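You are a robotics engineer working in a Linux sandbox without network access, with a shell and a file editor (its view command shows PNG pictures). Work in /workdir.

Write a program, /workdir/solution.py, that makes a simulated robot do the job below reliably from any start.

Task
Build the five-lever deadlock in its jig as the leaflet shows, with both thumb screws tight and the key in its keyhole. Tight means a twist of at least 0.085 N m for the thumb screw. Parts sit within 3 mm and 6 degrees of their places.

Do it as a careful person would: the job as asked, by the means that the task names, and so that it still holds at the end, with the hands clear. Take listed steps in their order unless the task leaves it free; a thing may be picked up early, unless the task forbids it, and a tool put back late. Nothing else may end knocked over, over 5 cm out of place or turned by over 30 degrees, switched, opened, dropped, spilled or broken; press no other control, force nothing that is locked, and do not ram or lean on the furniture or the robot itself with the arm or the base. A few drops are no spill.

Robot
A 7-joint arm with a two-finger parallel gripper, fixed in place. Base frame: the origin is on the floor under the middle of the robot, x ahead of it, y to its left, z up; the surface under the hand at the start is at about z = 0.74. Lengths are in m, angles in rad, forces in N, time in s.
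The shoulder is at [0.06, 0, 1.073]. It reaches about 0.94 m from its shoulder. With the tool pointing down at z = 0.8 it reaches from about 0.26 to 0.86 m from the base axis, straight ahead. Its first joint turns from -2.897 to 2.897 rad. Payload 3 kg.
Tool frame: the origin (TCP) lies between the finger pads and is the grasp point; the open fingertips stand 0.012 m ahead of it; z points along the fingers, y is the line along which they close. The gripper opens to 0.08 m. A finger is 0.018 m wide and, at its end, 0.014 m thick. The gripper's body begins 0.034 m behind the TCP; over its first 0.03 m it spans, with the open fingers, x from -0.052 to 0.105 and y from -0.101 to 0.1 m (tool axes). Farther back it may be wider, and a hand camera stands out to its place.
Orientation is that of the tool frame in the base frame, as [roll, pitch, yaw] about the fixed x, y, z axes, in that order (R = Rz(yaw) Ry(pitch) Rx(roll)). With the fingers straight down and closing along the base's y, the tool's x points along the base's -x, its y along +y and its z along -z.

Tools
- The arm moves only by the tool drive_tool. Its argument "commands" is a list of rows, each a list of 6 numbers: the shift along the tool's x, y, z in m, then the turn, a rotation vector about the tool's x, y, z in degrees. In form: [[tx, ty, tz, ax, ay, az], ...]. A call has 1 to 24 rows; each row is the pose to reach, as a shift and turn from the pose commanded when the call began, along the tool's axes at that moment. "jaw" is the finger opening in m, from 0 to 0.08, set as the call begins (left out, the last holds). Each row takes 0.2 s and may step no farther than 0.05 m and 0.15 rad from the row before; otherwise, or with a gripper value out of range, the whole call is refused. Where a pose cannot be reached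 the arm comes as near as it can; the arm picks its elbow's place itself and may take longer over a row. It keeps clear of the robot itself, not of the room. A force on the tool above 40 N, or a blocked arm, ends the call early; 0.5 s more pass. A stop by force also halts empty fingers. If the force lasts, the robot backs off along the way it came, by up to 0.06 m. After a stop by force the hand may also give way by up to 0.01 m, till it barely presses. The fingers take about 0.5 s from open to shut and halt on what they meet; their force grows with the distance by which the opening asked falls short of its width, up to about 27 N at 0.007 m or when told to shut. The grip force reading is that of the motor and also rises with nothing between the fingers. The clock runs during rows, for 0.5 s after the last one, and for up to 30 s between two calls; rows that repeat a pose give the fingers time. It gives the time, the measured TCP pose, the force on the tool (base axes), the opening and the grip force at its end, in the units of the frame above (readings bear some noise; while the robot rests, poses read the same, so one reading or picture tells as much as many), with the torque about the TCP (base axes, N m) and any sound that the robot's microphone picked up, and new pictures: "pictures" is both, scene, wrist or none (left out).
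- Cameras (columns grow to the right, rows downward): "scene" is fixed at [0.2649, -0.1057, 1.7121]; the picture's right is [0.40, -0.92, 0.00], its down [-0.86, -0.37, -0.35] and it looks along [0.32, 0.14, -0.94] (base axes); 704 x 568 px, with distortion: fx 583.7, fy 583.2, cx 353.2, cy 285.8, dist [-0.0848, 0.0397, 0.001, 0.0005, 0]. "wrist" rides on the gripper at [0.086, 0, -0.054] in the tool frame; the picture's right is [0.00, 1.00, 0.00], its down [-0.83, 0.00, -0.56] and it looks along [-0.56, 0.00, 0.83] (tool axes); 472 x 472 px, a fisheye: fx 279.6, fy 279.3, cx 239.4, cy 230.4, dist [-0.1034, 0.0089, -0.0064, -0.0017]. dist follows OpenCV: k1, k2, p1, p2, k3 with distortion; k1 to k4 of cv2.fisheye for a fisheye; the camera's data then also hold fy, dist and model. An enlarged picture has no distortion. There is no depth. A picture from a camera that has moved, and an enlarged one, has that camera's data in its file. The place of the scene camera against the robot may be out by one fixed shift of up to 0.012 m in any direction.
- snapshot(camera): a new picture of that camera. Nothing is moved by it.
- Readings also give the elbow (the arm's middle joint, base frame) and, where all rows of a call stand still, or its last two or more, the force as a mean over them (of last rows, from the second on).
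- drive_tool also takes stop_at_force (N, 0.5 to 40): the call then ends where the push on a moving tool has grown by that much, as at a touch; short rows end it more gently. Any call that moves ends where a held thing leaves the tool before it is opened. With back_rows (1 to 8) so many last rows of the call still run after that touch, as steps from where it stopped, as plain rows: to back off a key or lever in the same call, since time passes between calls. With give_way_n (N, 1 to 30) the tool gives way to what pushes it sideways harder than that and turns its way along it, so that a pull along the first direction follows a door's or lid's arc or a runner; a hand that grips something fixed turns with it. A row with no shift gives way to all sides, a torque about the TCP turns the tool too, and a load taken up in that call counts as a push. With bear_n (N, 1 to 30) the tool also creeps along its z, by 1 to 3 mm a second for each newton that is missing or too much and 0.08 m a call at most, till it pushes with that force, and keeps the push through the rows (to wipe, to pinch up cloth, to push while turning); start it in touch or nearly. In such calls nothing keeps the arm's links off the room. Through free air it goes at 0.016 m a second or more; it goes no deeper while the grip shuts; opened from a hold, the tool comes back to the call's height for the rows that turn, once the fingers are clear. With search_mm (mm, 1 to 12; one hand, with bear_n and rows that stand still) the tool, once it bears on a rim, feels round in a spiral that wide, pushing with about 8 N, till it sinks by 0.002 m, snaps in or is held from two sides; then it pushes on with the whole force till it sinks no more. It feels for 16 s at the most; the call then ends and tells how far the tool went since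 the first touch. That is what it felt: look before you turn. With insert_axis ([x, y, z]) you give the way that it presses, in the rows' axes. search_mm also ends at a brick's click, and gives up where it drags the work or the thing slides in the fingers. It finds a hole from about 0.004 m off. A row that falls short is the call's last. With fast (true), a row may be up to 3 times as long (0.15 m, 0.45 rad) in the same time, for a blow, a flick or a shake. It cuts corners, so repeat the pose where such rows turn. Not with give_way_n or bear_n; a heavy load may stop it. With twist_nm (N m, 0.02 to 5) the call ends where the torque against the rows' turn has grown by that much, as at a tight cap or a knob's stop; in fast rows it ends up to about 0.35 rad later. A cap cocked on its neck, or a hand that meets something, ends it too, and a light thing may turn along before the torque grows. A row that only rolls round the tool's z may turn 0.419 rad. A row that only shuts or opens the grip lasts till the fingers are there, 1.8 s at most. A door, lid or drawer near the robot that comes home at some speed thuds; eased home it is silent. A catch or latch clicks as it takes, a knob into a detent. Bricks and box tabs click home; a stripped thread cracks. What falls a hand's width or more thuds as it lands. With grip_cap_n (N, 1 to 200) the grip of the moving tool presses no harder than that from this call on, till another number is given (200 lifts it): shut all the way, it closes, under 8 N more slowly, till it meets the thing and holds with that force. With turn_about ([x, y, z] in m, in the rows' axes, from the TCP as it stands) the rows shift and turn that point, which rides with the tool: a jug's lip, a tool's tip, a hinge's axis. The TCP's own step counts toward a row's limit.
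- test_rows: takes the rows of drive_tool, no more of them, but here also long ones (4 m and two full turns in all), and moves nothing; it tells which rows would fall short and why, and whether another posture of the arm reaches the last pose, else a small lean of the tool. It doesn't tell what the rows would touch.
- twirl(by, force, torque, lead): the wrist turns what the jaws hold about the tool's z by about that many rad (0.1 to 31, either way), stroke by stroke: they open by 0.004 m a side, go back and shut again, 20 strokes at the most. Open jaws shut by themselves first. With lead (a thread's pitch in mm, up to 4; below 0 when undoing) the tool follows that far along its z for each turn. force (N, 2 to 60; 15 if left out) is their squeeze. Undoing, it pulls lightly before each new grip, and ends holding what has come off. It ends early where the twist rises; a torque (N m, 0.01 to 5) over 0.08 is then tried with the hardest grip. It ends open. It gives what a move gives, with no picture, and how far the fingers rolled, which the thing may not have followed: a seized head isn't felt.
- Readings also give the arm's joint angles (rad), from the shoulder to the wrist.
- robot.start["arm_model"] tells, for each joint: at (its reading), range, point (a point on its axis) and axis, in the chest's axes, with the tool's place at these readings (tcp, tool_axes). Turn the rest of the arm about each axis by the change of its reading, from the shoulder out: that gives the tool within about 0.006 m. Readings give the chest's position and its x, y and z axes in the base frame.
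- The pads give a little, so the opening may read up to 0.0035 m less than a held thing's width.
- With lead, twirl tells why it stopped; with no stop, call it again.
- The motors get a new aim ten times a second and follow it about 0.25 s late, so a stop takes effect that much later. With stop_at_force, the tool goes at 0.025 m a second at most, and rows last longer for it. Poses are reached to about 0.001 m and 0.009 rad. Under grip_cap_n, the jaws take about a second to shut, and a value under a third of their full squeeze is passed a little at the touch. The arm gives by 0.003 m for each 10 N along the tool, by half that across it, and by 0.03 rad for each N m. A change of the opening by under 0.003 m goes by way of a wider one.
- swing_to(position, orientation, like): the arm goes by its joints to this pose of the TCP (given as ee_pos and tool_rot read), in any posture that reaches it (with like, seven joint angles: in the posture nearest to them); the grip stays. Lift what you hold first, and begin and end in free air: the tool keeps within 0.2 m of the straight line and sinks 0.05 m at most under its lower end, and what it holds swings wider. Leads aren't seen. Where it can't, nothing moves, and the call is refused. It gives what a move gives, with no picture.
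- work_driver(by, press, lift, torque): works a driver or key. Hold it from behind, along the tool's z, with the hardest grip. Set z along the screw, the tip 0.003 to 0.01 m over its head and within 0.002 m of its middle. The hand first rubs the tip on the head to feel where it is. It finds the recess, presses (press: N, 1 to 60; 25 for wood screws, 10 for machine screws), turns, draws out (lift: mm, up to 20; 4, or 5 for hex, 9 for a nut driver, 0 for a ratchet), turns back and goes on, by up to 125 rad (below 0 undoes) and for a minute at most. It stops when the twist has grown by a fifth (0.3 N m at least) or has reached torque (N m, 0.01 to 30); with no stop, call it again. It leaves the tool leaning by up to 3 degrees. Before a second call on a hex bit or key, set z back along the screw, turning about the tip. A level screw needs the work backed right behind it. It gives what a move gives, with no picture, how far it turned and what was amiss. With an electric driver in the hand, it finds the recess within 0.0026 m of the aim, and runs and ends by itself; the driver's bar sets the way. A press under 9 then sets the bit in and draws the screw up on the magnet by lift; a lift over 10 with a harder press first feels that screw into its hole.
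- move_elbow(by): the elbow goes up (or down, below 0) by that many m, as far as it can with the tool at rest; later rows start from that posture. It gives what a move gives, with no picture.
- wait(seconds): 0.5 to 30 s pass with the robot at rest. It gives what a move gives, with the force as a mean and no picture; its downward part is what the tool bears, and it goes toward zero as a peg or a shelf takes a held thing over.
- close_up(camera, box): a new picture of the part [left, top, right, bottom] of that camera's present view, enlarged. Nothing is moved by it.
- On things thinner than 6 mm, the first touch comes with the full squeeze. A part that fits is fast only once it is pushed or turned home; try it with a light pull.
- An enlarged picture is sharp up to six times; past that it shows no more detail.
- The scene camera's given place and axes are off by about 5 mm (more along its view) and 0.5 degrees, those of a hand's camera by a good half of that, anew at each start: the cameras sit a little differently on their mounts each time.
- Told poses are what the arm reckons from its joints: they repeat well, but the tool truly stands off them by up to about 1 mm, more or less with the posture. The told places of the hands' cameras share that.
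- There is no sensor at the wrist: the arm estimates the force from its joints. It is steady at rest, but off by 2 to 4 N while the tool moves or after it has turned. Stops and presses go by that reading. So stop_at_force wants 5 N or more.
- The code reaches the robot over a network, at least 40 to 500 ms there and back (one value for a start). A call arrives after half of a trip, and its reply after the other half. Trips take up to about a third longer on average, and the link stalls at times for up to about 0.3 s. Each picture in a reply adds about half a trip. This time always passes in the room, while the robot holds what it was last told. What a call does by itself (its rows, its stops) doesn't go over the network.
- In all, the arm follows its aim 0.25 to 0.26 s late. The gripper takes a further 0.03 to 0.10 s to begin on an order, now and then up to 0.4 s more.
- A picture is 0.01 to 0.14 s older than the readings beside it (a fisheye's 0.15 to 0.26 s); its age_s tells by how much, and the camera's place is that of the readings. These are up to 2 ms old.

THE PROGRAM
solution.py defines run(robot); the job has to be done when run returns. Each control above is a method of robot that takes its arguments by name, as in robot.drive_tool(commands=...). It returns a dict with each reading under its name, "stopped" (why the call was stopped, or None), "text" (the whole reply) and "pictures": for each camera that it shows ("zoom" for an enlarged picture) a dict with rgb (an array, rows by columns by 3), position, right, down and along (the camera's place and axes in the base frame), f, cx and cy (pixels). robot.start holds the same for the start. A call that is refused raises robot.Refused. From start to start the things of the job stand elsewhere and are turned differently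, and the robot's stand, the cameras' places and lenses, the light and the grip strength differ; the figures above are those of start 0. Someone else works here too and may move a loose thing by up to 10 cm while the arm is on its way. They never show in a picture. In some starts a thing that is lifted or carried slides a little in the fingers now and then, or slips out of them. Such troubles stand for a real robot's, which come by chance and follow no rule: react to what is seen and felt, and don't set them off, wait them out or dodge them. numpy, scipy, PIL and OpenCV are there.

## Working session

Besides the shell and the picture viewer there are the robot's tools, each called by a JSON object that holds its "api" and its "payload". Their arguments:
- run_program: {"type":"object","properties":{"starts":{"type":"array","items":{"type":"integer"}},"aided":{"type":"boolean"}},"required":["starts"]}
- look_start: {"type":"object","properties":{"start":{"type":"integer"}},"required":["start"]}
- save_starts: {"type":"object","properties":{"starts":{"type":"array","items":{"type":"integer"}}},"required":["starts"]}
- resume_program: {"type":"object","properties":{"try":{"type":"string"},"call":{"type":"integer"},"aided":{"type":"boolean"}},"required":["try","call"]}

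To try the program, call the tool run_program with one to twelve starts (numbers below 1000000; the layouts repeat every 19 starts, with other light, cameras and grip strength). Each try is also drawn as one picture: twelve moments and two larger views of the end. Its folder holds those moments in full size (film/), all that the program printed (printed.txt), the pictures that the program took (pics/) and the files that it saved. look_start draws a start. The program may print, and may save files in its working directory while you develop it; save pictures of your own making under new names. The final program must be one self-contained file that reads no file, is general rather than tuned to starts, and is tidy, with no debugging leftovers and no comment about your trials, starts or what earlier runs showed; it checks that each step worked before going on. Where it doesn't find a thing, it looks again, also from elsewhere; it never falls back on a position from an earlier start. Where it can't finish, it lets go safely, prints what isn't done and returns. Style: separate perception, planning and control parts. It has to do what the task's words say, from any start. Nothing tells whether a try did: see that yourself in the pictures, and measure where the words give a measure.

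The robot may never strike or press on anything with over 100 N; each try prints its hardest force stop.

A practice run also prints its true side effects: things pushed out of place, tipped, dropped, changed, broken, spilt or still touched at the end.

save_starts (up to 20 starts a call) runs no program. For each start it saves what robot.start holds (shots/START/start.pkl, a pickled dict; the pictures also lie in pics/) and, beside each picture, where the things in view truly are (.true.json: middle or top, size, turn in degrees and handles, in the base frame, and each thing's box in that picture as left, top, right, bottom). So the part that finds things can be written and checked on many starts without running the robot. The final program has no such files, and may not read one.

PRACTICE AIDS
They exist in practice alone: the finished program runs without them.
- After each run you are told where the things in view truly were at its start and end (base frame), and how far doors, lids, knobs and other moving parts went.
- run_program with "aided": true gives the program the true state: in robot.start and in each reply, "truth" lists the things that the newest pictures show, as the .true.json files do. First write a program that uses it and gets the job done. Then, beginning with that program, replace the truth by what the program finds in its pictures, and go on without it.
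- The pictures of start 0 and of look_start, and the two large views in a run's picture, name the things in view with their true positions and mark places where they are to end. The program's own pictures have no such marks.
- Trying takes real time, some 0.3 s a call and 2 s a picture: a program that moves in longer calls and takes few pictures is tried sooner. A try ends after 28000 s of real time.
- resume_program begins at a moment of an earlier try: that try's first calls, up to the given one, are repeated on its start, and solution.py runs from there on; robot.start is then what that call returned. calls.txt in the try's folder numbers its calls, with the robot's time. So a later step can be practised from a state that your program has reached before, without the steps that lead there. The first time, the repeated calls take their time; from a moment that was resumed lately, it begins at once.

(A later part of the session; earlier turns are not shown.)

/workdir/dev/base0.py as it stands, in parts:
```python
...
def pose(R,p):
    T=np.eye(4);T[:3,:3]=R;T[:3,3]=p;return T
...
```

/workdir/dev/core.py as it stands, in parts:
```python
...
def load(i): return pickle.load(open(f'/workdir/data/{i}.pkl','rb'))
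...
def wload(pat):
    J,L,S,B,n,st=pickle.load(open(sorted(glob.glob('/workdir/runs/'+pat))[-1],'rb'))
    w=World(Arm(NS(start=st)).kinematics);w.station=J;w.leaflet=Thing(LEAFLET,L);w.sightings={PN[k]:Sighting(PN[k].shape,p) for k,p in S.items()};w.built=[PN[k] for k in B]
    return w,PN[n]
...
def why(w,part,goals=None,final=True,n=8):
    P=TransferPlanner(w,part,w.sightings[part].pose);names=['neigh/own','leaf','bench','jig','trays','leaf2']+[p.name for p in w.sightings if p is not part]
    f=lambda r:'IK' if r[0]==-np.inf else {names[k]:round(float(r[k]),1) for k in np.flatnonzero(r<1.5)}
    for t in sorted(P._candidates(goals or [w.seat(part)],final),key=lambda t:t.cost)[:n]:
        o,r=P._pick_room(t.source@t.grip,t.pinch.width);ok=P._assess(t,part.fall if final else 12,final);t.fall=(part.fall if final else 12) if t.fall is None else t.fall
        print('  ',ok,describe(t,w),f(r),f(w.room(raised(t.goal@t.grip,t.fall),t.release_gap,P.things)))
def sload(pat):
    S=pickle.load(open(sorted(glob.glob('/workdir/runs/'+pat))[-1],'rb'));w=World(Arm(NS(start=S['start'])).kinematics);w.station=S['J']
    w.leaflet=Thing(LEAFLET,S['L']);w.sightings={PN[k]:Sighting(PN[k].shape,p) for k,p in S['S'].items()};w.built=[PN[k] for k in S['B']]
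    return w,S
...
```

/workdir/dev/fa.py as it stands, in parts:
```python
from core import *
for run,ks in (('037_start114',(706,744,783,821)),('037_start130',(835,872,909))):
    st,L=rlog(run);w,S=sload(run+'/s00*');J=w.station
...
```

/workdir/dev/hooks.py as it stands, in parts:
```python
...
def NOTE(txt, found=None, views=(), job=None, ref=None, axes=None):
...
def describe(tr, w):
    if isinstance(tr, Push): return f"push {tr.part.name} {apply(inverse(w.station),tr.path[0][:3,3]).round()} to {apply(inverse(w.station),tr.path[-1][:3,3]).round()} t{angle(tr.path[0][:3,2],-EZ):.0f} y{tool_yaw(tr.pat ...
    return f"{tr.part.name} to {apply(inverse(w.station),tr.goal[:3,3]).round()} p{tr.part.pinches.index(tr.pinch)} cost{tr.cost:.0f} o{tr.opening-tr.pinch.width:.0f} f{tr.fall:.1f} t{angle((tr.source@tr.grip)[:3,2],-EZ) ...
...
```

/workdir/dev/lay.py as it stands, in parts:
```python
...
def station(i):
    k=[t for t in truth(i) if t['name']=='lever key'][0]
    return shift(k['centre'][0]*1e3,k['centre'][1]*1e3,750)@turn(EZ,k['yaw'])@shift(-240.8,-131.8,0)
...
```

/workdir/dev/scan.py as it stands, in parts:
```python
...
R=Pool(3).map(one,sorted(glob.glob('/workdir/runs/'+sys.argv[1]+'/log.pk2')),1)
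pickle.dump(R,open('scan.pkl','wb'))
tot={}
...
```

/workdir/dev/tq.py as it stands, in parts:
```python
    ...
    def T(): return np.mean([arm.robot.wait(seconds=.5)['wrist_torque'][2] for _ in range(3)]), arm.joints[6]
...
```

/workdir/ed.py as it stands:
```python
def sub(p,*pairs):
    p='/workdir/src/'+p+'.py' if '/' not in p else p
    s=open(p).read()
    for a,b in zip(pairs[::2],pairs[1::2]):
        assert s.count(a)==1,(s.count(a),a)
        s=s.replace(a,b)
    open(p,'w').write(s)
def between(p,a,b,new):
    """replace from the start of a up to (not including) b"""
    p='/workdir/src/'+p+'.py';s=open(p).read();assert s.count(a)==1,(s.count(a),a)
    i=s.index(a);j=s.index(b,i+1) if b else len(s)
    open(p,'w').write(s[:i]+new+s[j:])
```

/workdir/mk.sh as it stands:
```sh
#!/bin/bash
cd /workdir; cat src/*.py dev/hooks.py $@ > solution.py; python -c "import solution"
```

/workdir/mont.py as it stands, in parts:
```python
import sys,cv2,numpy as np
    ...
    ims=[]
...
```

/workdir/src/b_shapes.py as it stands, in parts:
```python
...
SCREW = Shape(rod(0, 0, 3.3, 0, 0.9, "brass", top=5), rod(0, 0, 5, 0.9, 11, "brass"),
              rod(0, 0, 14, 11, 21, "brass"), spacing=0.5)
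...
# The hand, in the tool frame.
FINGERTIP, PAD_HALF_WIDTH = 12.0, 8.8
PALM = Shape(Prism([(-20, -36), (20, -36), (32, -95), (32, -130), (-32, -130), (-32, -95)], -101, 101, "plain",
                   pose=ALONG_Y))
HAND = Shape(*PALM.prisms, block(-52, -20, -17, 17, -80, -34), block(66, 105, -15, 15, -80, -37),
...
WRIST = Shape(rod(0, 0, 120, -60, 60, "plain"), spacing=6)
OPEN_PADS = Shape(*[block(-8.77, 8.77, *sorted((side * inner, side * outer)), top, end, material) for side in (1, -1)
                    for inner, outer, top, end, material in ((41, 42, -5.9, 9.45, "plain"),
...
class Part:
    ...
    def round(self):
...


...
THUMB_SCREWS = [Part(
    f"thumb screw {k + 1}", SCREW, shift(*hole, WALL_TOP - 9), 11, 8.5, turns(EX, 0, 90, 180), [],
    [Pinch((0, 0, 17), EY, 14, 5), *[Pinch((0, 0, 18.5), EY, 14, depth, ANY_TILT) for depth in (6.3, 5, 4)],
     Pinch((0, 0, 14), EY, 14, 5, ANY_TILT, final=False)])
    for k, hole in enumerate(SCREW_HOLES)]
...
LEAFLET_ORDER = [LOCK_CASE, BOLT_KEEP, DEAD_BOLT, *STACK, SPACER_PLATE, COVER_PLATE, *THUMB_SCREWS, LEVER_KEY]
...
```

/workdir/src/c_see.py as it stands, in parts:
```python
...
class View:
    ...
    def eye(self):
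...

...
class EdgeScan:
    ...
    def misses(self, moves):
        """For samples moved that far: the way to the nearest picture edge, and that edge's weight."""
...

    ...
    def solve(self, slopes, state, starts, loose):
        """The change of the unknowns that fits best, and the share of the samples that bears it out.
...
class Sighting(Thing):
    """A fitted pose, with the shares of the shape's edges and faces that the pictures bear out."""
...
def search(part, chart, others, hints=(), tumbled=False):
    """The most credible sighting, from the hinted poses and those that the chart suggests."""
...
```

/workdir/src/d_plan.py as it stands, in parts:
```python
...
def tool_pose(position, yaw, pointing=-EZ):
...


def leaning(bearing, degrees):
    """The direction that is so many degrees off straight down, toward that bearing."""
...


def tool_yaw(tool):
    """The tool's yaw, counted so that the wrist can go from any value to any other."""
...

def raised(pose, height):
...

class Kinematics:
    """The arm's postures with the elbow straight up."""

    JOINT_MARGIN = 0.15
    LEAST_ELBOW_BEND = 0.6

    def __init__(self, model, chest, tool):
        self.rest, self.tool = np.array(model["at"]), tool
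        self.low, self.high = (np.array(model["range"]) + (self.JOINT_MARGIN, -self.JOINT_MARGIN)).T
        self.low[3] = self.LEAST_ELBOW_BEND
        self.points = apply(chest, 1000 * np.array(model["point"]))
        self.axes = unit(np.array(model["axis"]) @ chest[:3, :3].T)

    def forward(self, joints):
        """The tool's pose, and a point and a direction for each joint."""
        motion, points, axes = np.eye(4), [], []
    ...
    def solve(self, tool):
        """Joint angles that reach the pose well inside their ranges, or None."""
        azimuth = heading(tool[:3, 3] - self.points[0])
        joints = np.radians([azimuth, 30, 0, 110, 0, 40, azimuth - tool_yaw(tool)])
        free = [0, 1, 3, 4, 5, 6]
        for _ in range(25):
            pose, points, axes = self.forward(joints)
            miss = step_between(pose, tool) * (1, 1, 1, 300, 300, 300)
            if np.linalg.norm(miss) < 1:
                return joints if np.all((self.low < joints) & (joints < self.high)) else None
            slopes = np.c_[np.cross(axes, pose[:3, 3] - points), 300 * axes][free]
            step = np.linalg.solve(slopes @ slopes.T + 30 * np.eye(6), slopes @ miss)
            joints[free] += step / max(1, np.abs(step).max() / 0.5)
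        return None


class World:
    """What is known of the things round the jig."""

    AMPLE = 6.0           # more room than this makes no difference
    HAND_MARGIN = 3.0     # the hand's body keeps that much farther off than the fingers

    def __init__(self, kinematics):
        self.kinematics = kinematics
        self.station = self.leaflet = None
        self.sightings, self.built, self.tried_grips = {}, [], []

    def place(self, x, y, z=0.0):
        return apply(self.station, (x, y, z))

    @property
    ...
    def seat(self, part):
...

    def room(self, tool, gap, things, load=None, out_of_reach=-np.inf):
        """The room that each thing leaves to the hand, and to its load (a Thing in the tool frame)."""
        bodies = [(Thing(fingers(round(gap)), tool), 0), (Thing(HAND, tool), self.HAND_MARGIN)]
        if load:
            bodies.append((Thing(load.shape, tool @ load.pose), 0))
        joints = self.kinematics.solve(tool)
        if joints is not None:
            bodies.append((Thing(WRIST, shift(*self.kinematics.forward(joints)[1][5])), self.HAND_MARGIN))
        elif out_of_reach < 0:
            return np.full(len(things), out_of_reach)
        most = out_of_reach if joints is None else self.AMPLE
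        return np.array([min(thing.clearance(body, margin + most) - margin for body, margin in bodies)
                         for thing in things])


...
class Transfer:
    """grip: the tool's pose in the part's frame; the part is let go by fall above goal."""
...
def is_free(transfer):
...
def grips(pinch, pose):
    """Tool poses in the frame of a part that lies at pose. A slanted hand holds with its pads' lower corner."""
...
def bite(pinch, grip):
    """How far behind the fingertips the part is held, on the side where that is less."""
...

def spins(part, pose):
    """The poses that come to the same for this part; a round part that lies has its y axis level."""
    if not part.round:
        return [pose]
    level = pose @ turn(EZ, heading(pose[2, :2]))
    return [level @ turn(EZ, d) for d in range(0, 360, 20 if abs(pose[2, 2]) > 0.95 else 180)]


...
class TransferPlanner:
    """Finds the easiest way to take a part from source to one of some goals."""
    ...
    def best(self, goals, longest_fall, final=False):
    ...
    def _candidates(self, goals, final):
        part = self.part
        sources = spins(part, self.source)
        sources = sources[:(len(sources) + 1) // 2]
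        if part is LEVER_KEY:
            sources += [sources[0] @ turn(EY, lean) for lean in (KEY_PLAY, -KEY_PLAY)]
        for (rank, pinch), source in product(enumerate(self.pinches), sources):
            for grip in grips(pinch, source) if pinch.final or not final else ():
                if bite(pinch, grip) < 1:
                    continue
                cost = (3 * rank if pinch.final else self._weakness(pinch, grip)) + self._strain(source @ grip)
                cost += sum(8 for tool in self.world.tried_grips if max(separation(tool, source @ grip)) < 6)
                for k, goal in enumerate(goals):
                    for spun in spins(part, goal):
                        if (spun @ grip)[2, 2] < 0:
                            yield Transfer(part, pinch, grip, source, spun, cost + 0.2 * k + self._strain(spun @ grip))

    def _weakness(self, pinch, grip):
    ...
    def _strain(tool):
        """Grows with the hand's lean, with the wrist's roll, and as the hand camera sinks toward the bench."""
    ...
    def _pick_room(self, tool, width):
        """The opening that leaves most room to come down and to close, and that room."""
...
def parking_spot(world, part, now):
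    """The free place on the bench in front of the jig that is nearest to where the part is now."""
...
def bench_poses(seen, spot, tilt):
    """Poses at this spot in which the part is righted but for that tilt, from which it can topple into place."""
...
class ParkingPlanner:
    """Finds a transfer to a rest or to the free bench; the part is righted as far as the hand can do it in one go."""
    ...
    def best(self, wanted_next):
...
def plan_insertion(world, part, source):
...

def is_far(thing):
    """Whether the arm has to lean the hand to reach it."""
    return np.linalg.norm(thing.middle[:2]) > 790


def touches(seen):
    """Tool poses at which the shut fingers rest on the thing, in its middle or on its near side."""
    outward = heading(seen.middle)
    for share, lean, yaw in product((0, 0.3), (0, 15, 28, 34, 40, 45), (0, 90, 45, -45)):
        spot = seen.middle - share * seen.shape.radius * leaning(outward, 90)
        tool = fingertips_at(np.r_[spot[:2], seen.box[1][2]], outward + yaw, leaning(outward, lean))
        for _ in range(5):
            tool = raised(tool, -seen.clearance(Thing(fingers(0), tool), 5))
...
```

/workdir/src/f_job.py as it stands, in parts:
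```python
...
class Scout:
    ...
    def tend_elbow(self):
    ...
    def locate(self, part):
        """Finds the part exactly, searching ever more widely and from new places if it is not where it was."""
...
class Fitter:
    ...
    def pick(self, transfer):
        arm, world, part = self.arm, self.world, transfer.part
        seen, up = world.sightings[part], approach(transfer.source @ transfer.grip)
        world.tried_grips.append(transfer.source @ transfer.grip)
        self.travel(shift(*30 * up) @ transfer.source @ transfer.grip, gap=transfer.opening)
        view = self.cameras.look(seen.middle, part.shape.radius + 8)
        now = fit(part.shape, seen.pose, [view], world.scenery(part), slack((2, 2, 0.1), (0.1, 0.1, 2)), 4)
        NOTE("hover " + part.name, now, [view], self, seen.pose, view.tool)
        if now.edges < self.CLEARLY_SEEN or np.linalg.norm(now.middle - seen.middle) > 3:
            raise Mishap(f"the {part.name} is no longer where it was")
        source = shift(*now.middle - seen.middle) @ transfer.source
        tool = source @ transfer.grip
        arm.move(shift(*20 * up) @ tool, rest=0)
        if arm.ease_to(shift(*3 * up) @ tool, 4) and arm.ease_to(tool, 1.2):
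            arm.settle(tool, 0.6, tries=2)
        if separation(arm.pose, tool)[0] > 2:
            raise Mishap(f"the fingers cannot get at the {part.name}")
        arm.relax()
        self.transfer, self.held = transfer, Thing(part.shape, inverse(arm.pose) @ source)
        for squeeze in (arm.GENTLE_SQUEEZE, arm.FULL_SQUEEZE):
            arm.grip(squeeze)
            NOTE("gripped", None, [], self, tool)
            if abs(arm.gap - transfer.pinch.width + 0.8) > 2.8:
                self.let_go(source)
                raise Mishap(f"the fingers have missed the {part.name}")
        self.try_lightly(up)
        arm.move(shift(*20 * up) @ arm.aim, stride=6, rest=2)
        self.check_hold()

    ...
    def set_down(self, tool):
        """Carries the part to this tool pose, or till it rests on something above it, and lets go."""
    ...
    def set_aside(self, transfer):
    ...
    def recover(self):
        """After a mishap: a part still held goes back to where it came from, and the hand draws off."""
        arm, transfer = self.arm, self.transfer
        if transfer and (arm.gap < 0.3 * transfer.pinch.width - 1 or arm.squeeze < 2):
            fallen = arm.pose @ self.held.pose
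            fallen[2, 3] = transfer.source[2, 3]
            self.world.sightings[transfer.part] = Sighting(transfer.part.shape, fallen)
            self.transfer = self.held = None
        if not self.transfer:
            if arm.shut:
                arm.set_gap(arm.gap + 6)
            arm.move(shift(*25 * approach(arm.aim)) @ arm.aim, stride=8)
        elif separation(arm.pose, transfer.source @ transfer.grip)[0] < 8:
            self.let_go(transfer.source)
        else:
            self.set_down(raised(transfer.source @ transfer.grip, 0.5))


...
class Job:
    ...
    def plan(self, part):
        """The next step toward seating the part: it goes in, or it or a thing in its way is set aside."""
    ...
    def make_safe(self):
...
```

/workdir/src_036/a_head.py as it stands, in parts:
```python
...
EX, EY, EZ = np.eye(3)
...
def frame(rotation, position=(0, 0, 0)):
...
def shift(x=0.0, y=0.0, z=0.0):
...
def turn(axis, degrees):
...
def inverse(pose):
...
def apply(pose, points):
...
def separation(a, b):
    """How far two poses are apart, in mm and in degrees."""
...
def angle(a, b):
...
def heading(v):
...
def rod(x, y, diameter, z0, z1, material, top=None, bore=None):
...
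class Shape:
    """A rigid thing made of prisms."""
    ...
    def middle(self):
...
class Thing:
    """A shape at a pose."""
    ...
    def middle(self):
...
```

View /workdir/pics/a.png

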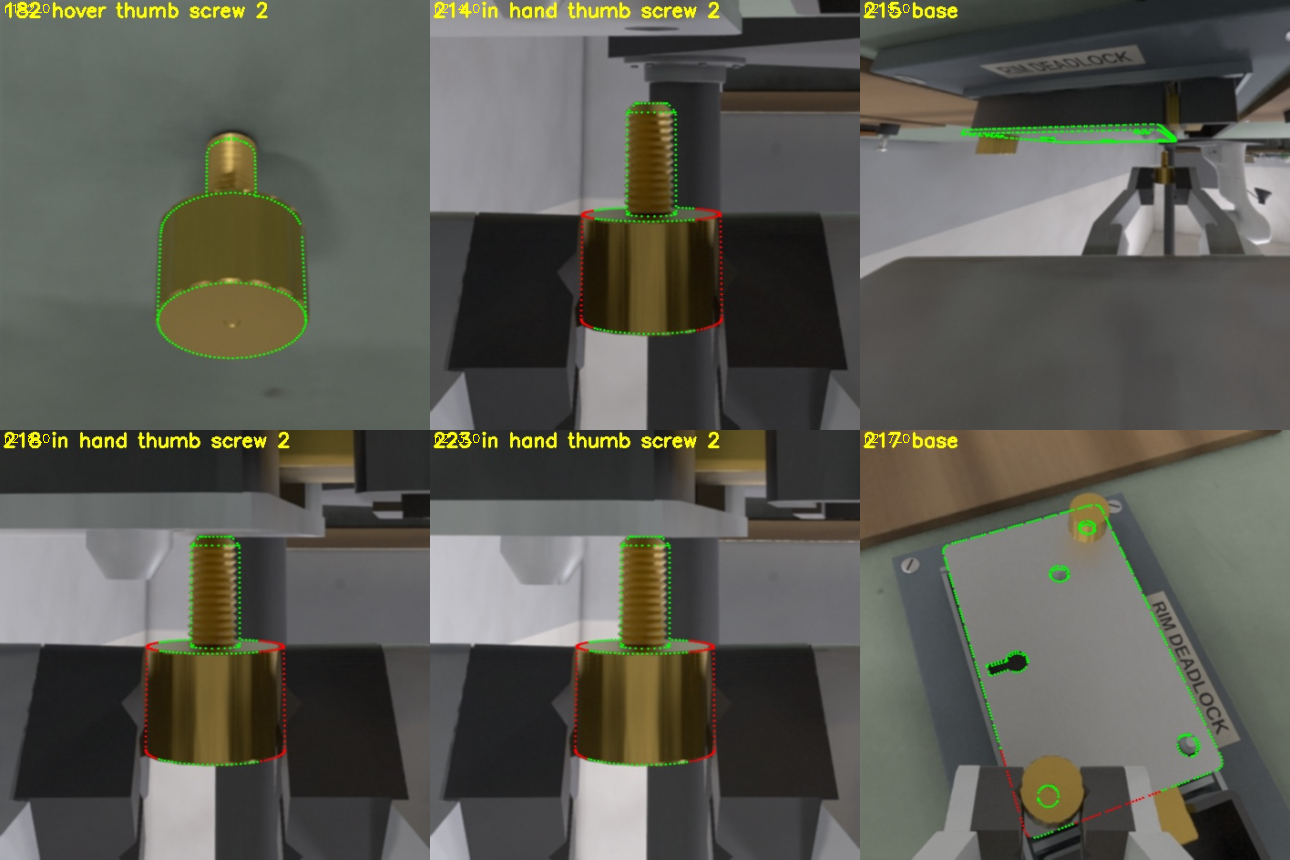

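```bash
cd /workdir/dev && ls ../runs/037_start115/w1[78]*; cat > t.py <<'X'
from core import *
for n in ('180','184'):
    w,p=wload(f'037_start115/w{n}*');print(n,np.linalg.norm(w.sightings[p].middle[:2]),w.sightings[p].middle);why(w,p,n=0)
    P=TransferPlanner(w,p,w.sightings[p].pose);c=Counter()
    for t in sorted(P._candidates([w.seat(p)],True),key=lambda t:t.cost):
        tool=t.source@t.grip;k=(round(angle(tool[:3,2],-EZ)),round(tool_yaw(tool)-w.facing),p.pinches.index(t.pinch))
        if k not in c:
            o,r=P._pick_room(tool,14);c[k]=r.min()
    print(sorted([(round(float(v),1),k) for k,v in c.items() if v>-6],reverse=True)[:10])
R=pickle.load(open('scan.pkl','rb'));A=np.vstack([r for _,_,r in R if r is not None and len(r)])
A=A[A[:,1]>45]
for lo in range(-180,180,20):
    B=A[(A[:,8]>=lo)&(A[:,8]<lo+20)]
    if len(B): print(lo,len(B),B[B[:,2].argmin()][1:].round(1))
X
python t.py; cd ..; grep -H hover runs/03[3-7]*/notes.txt | python -c "
import sys,re,numpy as np
n=0
for l in sys.stdin:
    n+=1;d=np.array(re.search(r'd\[(.*?)\]',l)[1].split(),float)
    if np.linalg.norm(d)>2.3: print(l[5:].replace('/notes.txt','').strip())
print(n)"
```

```text
../runs/037_start115/w180.pkl
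../runs/037_start115/w184.pkl
../runs/037_start115/w186.pkl
180 895.8832730127718 [666.14 599.05 749.9 ]
[(1.8, (35, 182, 3)), (0.7, (35, 182, 2)), (-0.6, (35, 182, 1)), (-2.3, (30, 182, 3)), (-2.9, (40, 182, 3)), (-3.0, (30, 182, 2)), (-3.1, (40, 182, 2)), (-3.1, (40, 182, 1)), (-4.2, (30, 182, 1)), (-4.9, (50, 182, 3))]
184 895.7102518334151 [666.21 598.71 750.11]
[(-5.1, (20, 192, 1)), (-5.2, (20, 192, 3)), (-5.2, (20, 192, 2))]
-180 17 [  45.4  175.   174.7   36.4    0.2   -0.3   -0.1 -167.4]
-140 25 [  77.2   56.4   96.4  -72.9   -0.7   -0.2   -0.7 -121.9]
-120 12 [  77.8   64.8   97.   -75.2   -0.6   -0.4   -0.8 -106.3]
-100 262 [ 56.3  80.3 105.6  16.   -0.8  -0.2  -1.  -86.8]
-80 60 [ 49.3 118.1 127.5  14.8  -0.4  -1.   -1.2 -74.3]
-60 26 [ 45.7 132.4 135.8  30.8  -0.4  -1.3  -1.5 -54.8]
-40 72 [ 70.9  -1.4 137.4 -34.3  -1.1   0.3  -2.2 -34.1]
-20 1 [ 60.9 207.6 201.4  53.9  -0.2  -2.4  -2.4 -19.1]
20 10 [ 45.2  73.4 199.1  65.1   1.   -2.6   2.4  26.7]
60 17 [ 57.2 170.3 171.4  12.4   0.4   1.4   1.5  67.1]
100 20 [ 48.  168.1 164.3  27.7  -0.4   0.9   0.6 119.6]
140 46 [ 45.4 197.1 201.1  66.    0.4  -0.1   0.3 156.5]
034_start81:57 c130 hover bolt keep e0.37 f0.98 d[1.7 -0.3 1.7][-0.2 -0. 0.2]
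036_start104:18 c42 hover thumb screw 1 e0.02 f0.00 d[3.1 1.6 0.][0. -0. -0.]
037_start115:182 c673 hover thumb screw 2 e0.68 f1.00 d[-2.5 1.6 0.8][0.1 -0. 0.2]
636
```

```bash
cd /workdir/dev; grep -H -E "PLAN.*screw 2|survey thumb screw 2" ../runs/*_start{1,20,39,58,77,96}/notes.txt 2>/dev/null | cut -c9-130; cat > t.py <<'X'
from core import *
w,p=wload(f'037_start115/w184*');print(apply(inverse(w.station),w.leaflet.pose[:3,3]),heading((inverse(w.station)@w.leaflet.pose)[:3,0]),heading(w.sightings[p].middle)-w.facing)
src=w.sightings[p].pose
for d in range(0,20,4):
    t0=time.time();P=TransferPlanner(w,p,src);out=[]
    for yaw in range(d,180,20):
        s=frame(turn(EZ,w.facing+yaw)[:3,:3],src[:3,3])
        for k,pin in enumerate(p.pinches[:4]):
            for g in grips(pin,s):
                tool=s@g
                if w.kinematics.solve(tool) is None: continue
                o,r=P._pick_room(tool,14)
                if r.min()>0: out.append((round(float(r.min()),1),round(angle(tool[:3,2],-EZ)),round(tool_yaw(tool)-w.facing),k))
    print(d,sorted(out,reverse=True)[:9])
t0=time.time();plan_insertion(w,p,src);print(time.time()-t0)
X
python t.py
```

```text
019_start1/notes.txt:14 c32 survey thumb screw 2 e0.74 f0.89 [231.2 238.2 -11.2] y-1.9 t1.8
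020_start1/notes.txt:14 c32 survey thumb screw 2 e0.76 f0.90 [230. 234.6 -7.] y-5.3 t1.7
022_start1/notes.txt:14 c32 survey thumb screw 2 e0.76 f0.90 [231.7 239. -10.8] y-2.9 t1.6
022_start1/notes.txt:161 c581 PLAN thumb screw 2 to [40. -21. 12.] p1 cost14 o14 f0.8 t25/25 y29/30
022_start1/notes.txt:168 c590 PLAN thumb screw 2 to [40. -21. 12.] p1 cost14 o14 f0.8 t25/25 y31/30
022_start1/notes.txt:171 c593 PLAN thumb screw 2 to [40. -21. 12.] p3 cost15 o14 f0.0 t20/20 y22/30
022_start1/notes.txt:174 c596 PLAN thumb screw 2 to [40. -21. 12.] p1 cost14 o14 f0.8 t25/25 y30/30
022_start1/notes.txt:177 c599 PLAN thumb screw 2 to [200. -140. -10.] p1 cost35 o14 f0.0 t25/25 y37/37
022_start1/notes.txt:182 c605 PLAN thumb screw 2 to [40. -21. 12.] p1 cost15 o14 f0.8 t25/25 y28/30
033_start58/notes.txt:14 c32 survey thumb screw 2 e0.96 f0.99 [187.8 -120.2 -25.5] y1.7 t6.0
033_start58/notes.txt:172 c651 PLAN thumb screw 2 to [40. -21. 12.] p0 cost5 o14 f0.8 t0/0 y16/30
034_start77/notes.txt:14 c32 survey thumb screw 2 e0.98 f1.00 [187.8 -118.4 -24.6] y-0.7 t5.3
034_start77/notes.txt:284 c1027 PLAN thumb screw 2 to [41. -20. 12.] p0 cost5 o14 f0.8 t0/0 y23/30
[-64.78 207.27  -9.99] -1.2519868392619855 -2.711521742370266
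0 [(0.3, 20, 20, 3)]
4 [(6.0, 20, 24, 3), (0.9, 35, 184, 2), (0.9, 35, 184, 1), (0.8, 35, 184, 3), (0.5, 30, 184, 3)]
8 [(4.0, 25, 28, 1), (3.5, 25, 28, 2), (3.4, 25, 28, 3)]
12 []
16 []
21.00111699104309
```

```bash
cd /workdir && rm -rf src_037 && cp -r src src_037 && cat > e.py <<'X'
from ed import *
sub('d_plan', '''            joints[free] += step / max(1, np.abs(step).max() / 0.5)
        return None
''', '''            joints[free] += step / max(1, np.abs(step).max() / 0.5)
        return None

    def lowest_forearm(self, joints):
        """How low the forearm's bulge beside the wrist may come.

        The arm picks its elbow's place itself, and it rather swings the elbow far out than flips the wrist over.
        """
        tool, points, axes = self.forward(joints)
        bulge = apply(inverse(tool), points[5] + self.BULGE_OFFSET * axes[5])
        swings = range(0, 360, 30) if abs(joints[4]) > self.WRIST_FLIP else (-35, 0, 35)
        return min(apply(tool @ turn(EZ, d), bulge)[2] for d in swings) - self.BULGE_RADIUS
''',
'''    LEAST_ELBOW_BEND = 0.6
''', '''    LEAST_ELBOW_BEND = 0.6
    WRIST_FLIP = 1.6
    BULGE_OFFSET, BULGE_RADIUS = 85.0, 47.0
''',
'''        joints = self.kinematics.solve(tool)
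        if joints is not None:
            bodies''', '''        joints = self.posture(tool)
        if joints is not None:
            bodies''',
'''    def room(self, tool, gap, things, load=None, out_of_reach=-np.inf):
''', '''    def posture(self, tool):
        """Joint angles that reach the pose with the forearm well clear of the bench, or None."""
        joints = self.kinematics.solve(tool)
        if joints is None or angle(tool[:3, 2], -EZ) < 35:
            return joints
        return joints if self.kinematics.lowest_forearm(joints) > self.station[2, 3] + 12 else None

    def room(self, tool, gap, things, load=None, out_of_reach=-np.inf):
''',
'''        self.sightings, self.built, self.tried_grips = {}, [], []
''', '''        self.sightings, self.built = {}, []
        self.tried_grips, self.failed_goals = [], []
''',
'''    return [level @ turn(EZ, d) for d in range(0, 360, 20 if abs(pose[2, 2]) > 0.95 else 180)]
''', '''    step = 180 if abs(pose[2, 2]) < 0.95 else 6 if is_far(Thing(part.shape, pose)) else 20
    return [level @ turn(EZ, d) for d in range(0, 360, step)]


def repeats(tool, earlier):
    return sum(max(separation(tool, other)) < 6 for other in earlier)
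''',
'''def is_far(thing):
    """Whether the arm has to lean the hand to reach it."""
    return np.linalg.norm(thing.middle[:2]) > 790


''', '',
'''def spins(part, pose):
''', '''def is_far(thing):
    """Whether the arm has to lean the hand to reach it."""
    return np.linalg.norm(thing.middle[:2]) > 790


def overlooks_seat(grip):
    """Whether the hand camera stands high enough to see where a part that is held like this goes in."""
    return apply(grip, HAND_CAMERA)[2] > 20


def spins(part, pose):
''',
'''                if bite(pinch, grip) < 1:
''', '''                if bite(pinch, grip) < 1 or final and not overlooks_seat(grip):
''',
'''                cost += sum(8 for tool in self.world.tried_grips if max(separation(tool, source @ grip)) < 6)
                for k, goal in enumerate(goals):
                    for spun in spins(part, goal):
                        if (spun @ grip)[2, 2] < 0:
                            yield Transfer(part, pinch, grip, source, spun, cost + 0.2 * k + self._strain(spun @ grip))
''', '''                cost += 8 * repeats(source @ grip, self.world.tried_grips)
                for order, goal in targets:
                    tool = goal @ grip
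                    if tool[2, 2] < 0:
                        at_goal = 0.2 * order + self._strain(tool) + 15 * repeats(tool, self.world.failed_goals)
                        yield Transfer(part, pinch, grip, source, goal, cost + at_goal)
''',
'''        for (rank, pinch), source in product(enumerate(self.pinches), sources):
''', '''        targets = [(order, spun) for order, goal in enumerate(goals) for spun in spins(part, goal)]
        for (rank, pinch), source in product(enumerate(self.pinches), sources):
''')
sub('b_shapes', '''FINGERTIP, PAD_HALF_WIDTH = 12.0, 8.8
''', '''FINGERTIP, PAD_HALF_WIDTH = 12.0, 8.8
HAND_CAMERA = (86.0, 0.0, -54.0)
''')
sub('f_job', '''        else:
            self.set_down(raised(transfer.source''', '''        else:
            self.world.failed_goals.append(transfer.goal @ transfer.grip)
            self.set_down(raised(transfer.source''')
X
PYTHONPATH=. python e.py; cd dev; cat > t.py <<'X'
from core import *
for p in LEAFLET_ORDER[:4]+LEAFLET_ORDER[9:11]+LEAFLET_ORDER[12:]:
    G=[g for pin in p.pinches if pin.final for g in grips(pin,np.eye(4))];print(p.name,len(G),sum(map(overlooks_seat,G)),end='; ')
print()
w,p=wload(f'037_start115/w184*');t0=time.time();t=plan_insertion(w,p,w.sightings[p].pose);print(describe(t,w),time.time()-t0)
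for run in ('037_start114','037_start130','037_start115','037_start117','037_start120'):
  for k in (10,11):
    w,S=sload(f'{run}/s{k}_*');p=LEAFLET_ORDER[k];out=[]
    for yaw in (10,100,200,280):
        src=w.station@shift(-20,-130,-3)@turn(EZ,yaw)@turn(EX,90)@shift(z=-10);w.sightings[p]=Sighting(SCREW,src)
        t=plan_insertion(w,p,src);out.append(t and ' '.join(describe(t,w).split()[-5:]).replace(' o14','')+' %.0f %.1f'%(w.kinematics.lowest_forearm(w.posture(raised(t.goal@t.grip,t.fall)))-w.station[2,3],w.posture(raised(t.goal@t.grip,t.fall))[4]))
    print(run[-3:],k,round(np.linalg.norm(w.station[:2,3])),out)
X
time python t.py
```

```text
lock case 42 42; bolt keep 14 14; dead bolt 10 10; red lever 104 104; cover plate 126 126; thumb screw 1 140 116; key 110 110; 
thumb screw 2 to [ 40. -20.  12.] p3 cost13 o14 f0.0 t20/20 y24/30  60.46993684768677
114 10 612 [None, 'cost25 f7.7 t25/65 y100/50 49 -0.5', None, None]
114 11 612 [None, 'cost24 f7.7 t25/65 y100/-90 144 1.2', None, None]
130 10 662 ['cost23 f7.9 t25/65 y10/90 23 -0.9', 'cost24 f7.9 t25/65 y100/90 23 -0.9', None, None]
130 11 662 ['cost23 f8.1 t25/65 y10/-90 154 1.2', 'cost23 f8.1 t25/65 y100/-90 154 1.2', None, None]
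115 10 680 ['cost25 f7.9 t25/65 y10/130 24 -1.3', 'cost26 f7.9 t25/65 y100/130 24 -1.3', None, None]
115 11 680 ['cost25 f8.1 t25/65 y10/130 40 -1.5', 'cost25 f8.1 t25/65 y100/130 40 -1.5', None, None]
117 10 606 [None, 'cost23 f8.2 t25/65 y100/30 60 -0.4', None, None]
117 11 606 [None, 'cost22 f8.4 t25/65 y100/-90 146 1.0', None, None]
120 10 586 [None, 'cost24 f8.3 t25/65 y100/49 63 -0.3', None, None]
120 11 586 [None, 'cost25 f8.5 t25/65 y100/129 64 -1.5', None, None]
real	1m59.764s
user	1m57.642s
sys	0m0.148s
```

```bash
cd /workdir && cat > e.py <<'X'
from ed import *
between('d_plan', '''    def lowest_forearm(self, joints):''', '''

class World:''', '''    def bulge_places(self, joints):
        """Where the forearm's bulge beside the wrist may come to be.

        The arm picks its elbow's place itself, and it rather swings the elbow far out than flips the wrist over.
        """
        tool, points, axes = self.forward(joints)
        bulge = apply(inverse(tool), points[5] + self.BULGE_OFFSET * axes[5])
        swings = range(0, 360, 30) if abs(joints[4]) > self.WRIST_FLIP else (-35, 0, 35)
        return [apply(tool @ turn(EZ, d), bulge) for d in swings]
''')
between('d_plan', '''    def posture(self, tool):''', '''    def room(self, tool, gap''', '')
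sub('d_plan', '''    BULGE_OFFSET, BULGE_RADIUS = 85.0, 47.0
''', '''    BULGE_OFFSET = 85.0
''', '''self.posture(tool)''', '''self.kinematics.solve(tool)''',
'''self.kinematics.forward(joints)[1][5])), self.HAND_MARGIN))
''', '''self.kinematics.forward(joints)[1][5])), self.HAND_MARGIN))
            if angle(tool[:3, 2], -EZ) > 38:
                bodies += [(Thing(BULGE, shift(*at)), self.ARM_MARGIN) for at in self.kinematics.bulge_places(joints)]
''', '''    HAND_MARGIN = 3.0     # the hand's body keeps that much farther off than the fingers
''', '''    HAND_MARGIN = 3.0     # the hand's body keeps that much farther off than the fingers
    ARM_MARGIN = 22.0     # and the forearm, which comes low only if the hand leans far, that much
''', '''            joints[free] += step / max(1, np.abs(step).max() / 0.5)
''', '''            joints[free] += step / max(1, np.abs(step).max() / 0.5)
            if joints[3] < self.LEAST_ELBOW_BEND / 2:
                break
''')
sub('b_shapes', '''OPEN_PADS = ''', '''BULGE = Shape(rod(0, 0, 80, -47, 47, "plain"), spacing=6)
OPEN_PADS = ''')
sub('f_job', 'np.linalg.norm(now.middle - seen.middle) > 3:', 'np.linalg.norm(now.middle - seen.middle) > 4.5:')
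X
PYTHONPATH=. python e.py; sed -n '/def bulge_places/,/class World/p' src/d_plan.py | tail -5; cd dev; cat > t.py <<'X'
from core import *
w,p=wload(f'037_start115/w184*')
rng=np.random.default_rng(0);K=w.kinematics;c=Counter()
for i in range(1500):
    tool=tool_pose(w.place(*rng.uniform((-300,-250,0),(300,300,330))),rng.uniform(0,360),leaning(rng.uniform(0,360),rng.uniform(0,1)**2*70))
    K.LEAST_ELBOW_BEND=.6;a=K.solve(tool);K.LEAST_ELBOW_BEND=-99;b=K.solve(tool);c[a is None,b is None]+=1
K.LEAST_ELBOW_BEND=.6;print(c)
t0=time.time();t=plan_insertion(w,p,w.sightings[p].pose);print(describe(t,w),time.time()-t0)
for run in ('037_start114','037_start130','037_start115','037_start120'):
  for k in (10,11):
    w,S=sload(f'{run}/s{k}_*');p=LEAFLET_ORDER[k];out=[]
    for yaw in (100,):
        src=w.station@shift(-20,-130,-3)@turn(EZ,yaw)@turn(EX,90)@shift(z=-10);w.sightings[p]=Sighting(SCREW,src)
        t=plan_insertion(w,p,src);out.append(t and ' '.join(describe(t,w).split()[-5:]).replace(' o14',''))
    print(run[-3:],k,round(np.linalg.norm(w.station[:2,3])),out)
X
time python t.py; grep -H PLAN ../runs/03[4-7]*/notes.txt | grep -E " t(39|[4-9][0-9])/| t[0-9]+/(39|[4-9][0-9]) | t(39|[4-9][0-9]) " | grep -v "screw" | sed 's/.*runs.//; s/.notes.txt//' | cut -c1-120
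```

```text
        swings = range(0, 360, 30) if abs(joints[4]) > self.WRIST_FLIP else (-35, 0, 35)
        return [apply(tool @ turn(EZ, d), bulge) for d in swings]


class World:
Counter({(False, False): 839, (True, True): 661})
thumb screw 2 to [ 40. -20.  12.] p3 cost13 o14 f0.0 t20/20 y24/30  57.28510069847107
114 10 612 ['cost26 f7.7 t25/65 y100/90']
114 11 612 ['cost24 f7.7 t25/65 y100/-90']
130 10 662 ["t25/65 y100/110 ['thumb screw 2']"]
130 11 662 ['cost23 f8.1 t25/65 y100/-90']
115 10 680 ['cost23 f8.5 t25/65 y100/110']
115 11 680 ['cost25 f8.1 t25/65 y100/130']
120 10 586 ['cost24 f8.3 t25/65 y100/49']
120 11 586 ['cost25 f8.5 t25/65 y100/129']
034_start76:145 c472 PLAN black lever to [135. -175. 1.] p5 cost20 o14 f14.7 t23/55 y0/45
034_start78:132 c468 PLAN white lever to [149. -181. 4.] p9 cost38 o14 f11.7 t45/31 y119/77
034_start78:146 c539 PLAN white lever to [117. -180. 4.] p9 cost56 o14 f7.5 t49/30 y101/60
034_start78:167 c651 PLAN white lever to [109. -168. 40.] p15 cost69 o5 f9.1 t37/45 y-65/-32
034_start78:172 c671 PLAN white lever to [99. -181. 4.] p5 cost49 o5 f13.6 t44/34 y133/88
034_start81:56 c127 PLAN bolt keep to [-15. -120. 8.] p1 cost32 o14 f0.0 t45/25 y90/90
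034_start82:98 c375 PLAN red lever to [-14. -161. 40.] p15 cost67 o5 f12.0 t37/46 y-71/8
034_start82:126 c504 PLAN red lever to [-112. -177. 5.] p9 cost66 o5 f9.9 t48/31 y115/119
034_start82:140 c559 PLAN red lever to [-114. -160. 40.] p15 cost63 o5 f10.7 t39/45 y-77/7
034_start83:84 c265 PLAN red lever to [127. -168. 38.] p32 cost37 o14 f2.9 t48/40 y-80/13
035_start78:4 c12 PLAN white lever to [169. -179. 39.] p38 cost40 o14 f11.9 t24/77 y54/54
035_start78:10 c31 PLAN white lever to [169. -179. 39.] p38 cost48 o14 f11.8 t24/77 y54/53
035_start78:24 c107 PLAN white lever to [194. -200. 39.] p38 cost42 o9 f11.8 t24/77 y67/67
real	1m31.269s
user	1m29.761s
sys	0m0.241s
```

```bash
cd /workdir/dev; cat > t.py <<'X'
from core import *
from multiprocessing import Pool
def one(a):
    run,n=a;w,p=wload(f'{run}/w{n-1:03d}*');t0=time.time()
    j=NS(world=w,presses=Counter(),fitter=NS(push=0,insert=1,set_aside=2),scout=NS(locate=lambda p:0))
    try: r=describe(Job.plan(j,p)[1],w)
    except Mishap as e: r=str(e)
    return f'{run} {n} {r} {time.time()-t0:.0f}s'
for s in Pool(2).imap(one,[('034_start76',145),('034_start78',132),('034_start78',167),('034_start81',56),('034_start82',98),('034_start82',140),('034_start83',84),('035_start78',4),('035_start78',24),('037_start115',203),('037_start115',187),('037_start130',208)]): print(s)
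import cProfile,pstats
w,p=wload(f'037_start115/w184*');cProfile.run('plan_insertion(w,p,w.sightings[p].pose)','/tmp/p');pstats.Stats('/tmp/p').sort_stats('cumtime').print_stats(12)
X
time python t.py | cut -c1-130
```

```text
034_start76 145 black lever to [ 129. -158.   -7.] p5 cost12 o14 f6.0 t22/10 y0/0  25s
034_start78 132 white lever to [ 171. -163.   -8.] p9 cost17 o14 f7.5 t5/25 y-58/-15  32s
034_start78 167 white lever to [ 103. -139.   -8.] p9 cost17 o14 f7.5 t5/25 y-58/76  31s
034_start81 56 bolt keep to [ -15. -120.    8.] p1 cost32 o14 f0.0 t45/25 y90/90  8s
034_start82 98 red lever to [ -14. -178.   -7.] p9 cost18 o14 f6.7 t7/20 y116/115  30s
034_start82 140 red lever to [-106. -151.   -8.] p11 cost29 o14 f4.7 t5/25 y-69/20  31s
034_start83 84 red lever to [ 132. -164.   38.] p32 cost32 o9 f12.6 t9/80 y101/-120  7s
035_start78 4 white lever to [ 169. -179.   39.] p38 cost40 o14 f11.9 t24/77 y54/54  7s
035_start78 24 white lever to [ 194. -200.   39.] p38 cost42 o9 f11.8 t24/77 y67/67  8s
037_start115 203 thumb screw 2 to [ 185. -140.    4.] p4 cost18 o14 f4.4 t25/44 y29/-88  242s
037_start115 187 push thumb screw 2 [229. 232.  25.] to [214. 174.  19.] t28 y42 34s
037_start130 208 thumb screw 2 to [ 41. -21.  12.] p2 cost23 o14 f8.1 t26/65 y49/-90  3s
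Wed Dec 23 21:14:20 2026    /tmp/p

         83175225 function calls (82906412 primitive calls) in 74.641 seconds

   Ordered by: cumulative time
   List reduced from 250 to 12 due to restriction <12>

   ncalls  tottime  percall  cumtime  percall filename:lineno(function)
        1    0.000    0.000   74.679   74.679 {built-in method builtins.exec}
        1    0.000    0.000   74.679   74.679 <string>:1(<module>)
        1    0.001    0.001   74.679   74.679 /workdir/src/d_plan.py:518(plan_insertion)
        1    0.121    0.121   74.677   74.677 /workdir/src/d_plan.py:343(best)
    61492    0.218    0.000   65.465    0.001 /workdir/src/d_plan.py:397(_assess)
    61492    0.243    0.000   65.039    0.001 /workdir/src/d_plan.py:381(_pick_room)
    10553    0.116    0.000   64.419    0.006 /workdir/src/d_plan.py:171(room)
    10553    4.051    0.000   58.178    0.006 /workdir/src/d_plan.py:75(solve)
   199128    8.713    0.000   24.528    0.000 /workdir/src/d_plan.py:65(forward)
   197194    3.467    0.000   14.417    0.000 /workdir/src/a_head.py:60(step_between)
868314/620079    0.334    0.000    9.231    0.000 {built-in method builtins.sorted}


real	6m45.572s
user	8m51.529s
sys	0m0.519s
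```

```bash
cd /workdir && cat > e.py <<'X'
from ed import *
sub('d_plan', '''            if joints[3] < self.LEAST_ELBOW_BEND / 2:
                break
''', '', '''        free = [0, 1, 3, 4, 5, 6]
        for _ in range(25):
''', '''        free, misses = [0, 1, 3, 4, 5, 6], [np.inf] * 3
        while misses[-1] <= 0.9 * misses[-3]:
''', '''            if np.linalg.norm(miss) < 1:
''', '''            misses.append(np.linalg.norm(miss))
            if misses[-1] < 1:
''')
X
PYTHONPATH=. python e.py; cd dev; cat > t.py <<'X'
from core import *
w,p=wload(f'037_start115/w184*')
s=open('../src_037/d_plan.py').read();G=dict(globals());exec(s[s.index('class Kinematics'):s.index('class World')],G)
rng=np.random.default_rng(0);K=w.kinematics;c=Counter();T=Counter()
for i in range(2000):
    tool=tool_pose(w.place(*rng.uniform((-300,-250,0),(300,300,330))),rng.uniform(0,360),leaning(rng.uniform(0,360),rng.uniform(0,1)**2*80))
    t0=time.time();a=K.solve(tool);t1=time.time();b=G['Kinematics'].solve(K,tool);c[a is None,b is None]+=1;T[0]+=t1-t0;T[1]+=time.time()-t1
    if (a is None)!=(b is None): print(round(angle(tool[:3,2],-EZ)),b)
print(c,T)
X
python t.py | tail -12
```

```text
71 [ 1.23  0.53  0.    2.02  2.67  0.7  -1.51]
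Counter({(False, False): 1083, (True, True): 916, (True, False): 1}) Counter({1: 5.01203727722168, 0: 2.255033493041992})
```

```bash
cd /workdir && cat > dev/lay.py <<'X'

# test only: lays one screw on the bench first, so that the way back from there is exercised
_mount3 = Job.mount
def _m3(self, part):
    w = self.world
    if part is THUMB_SCREWS[int(abs(w.station[0, 3]) * 10) % 2]:
        try:
            self.scout.tend_elbow(); self.scout.locate(part)
            P = ParkingPlanner(w, part, w.sightings[part].pose)
            if P.seen.tilt < 20 and not is_far(P.seen):
                t = P.planner.best(bench_poses(P.seen, parking_spot(w, part, w.place(0, -100)), 40), 8)
                if is_free(t): NOTE('TEST lay ' + describe(t, w)); self.fitter.set_aside(t)
        except Mishap as e:
            NOTE(f'TEST mishap {e}'); self.make_safe()
    return _mount3(self, part)
Job.mount = _m3
X
./mk.sh dev/lay.py
```

```text
(no output)
```

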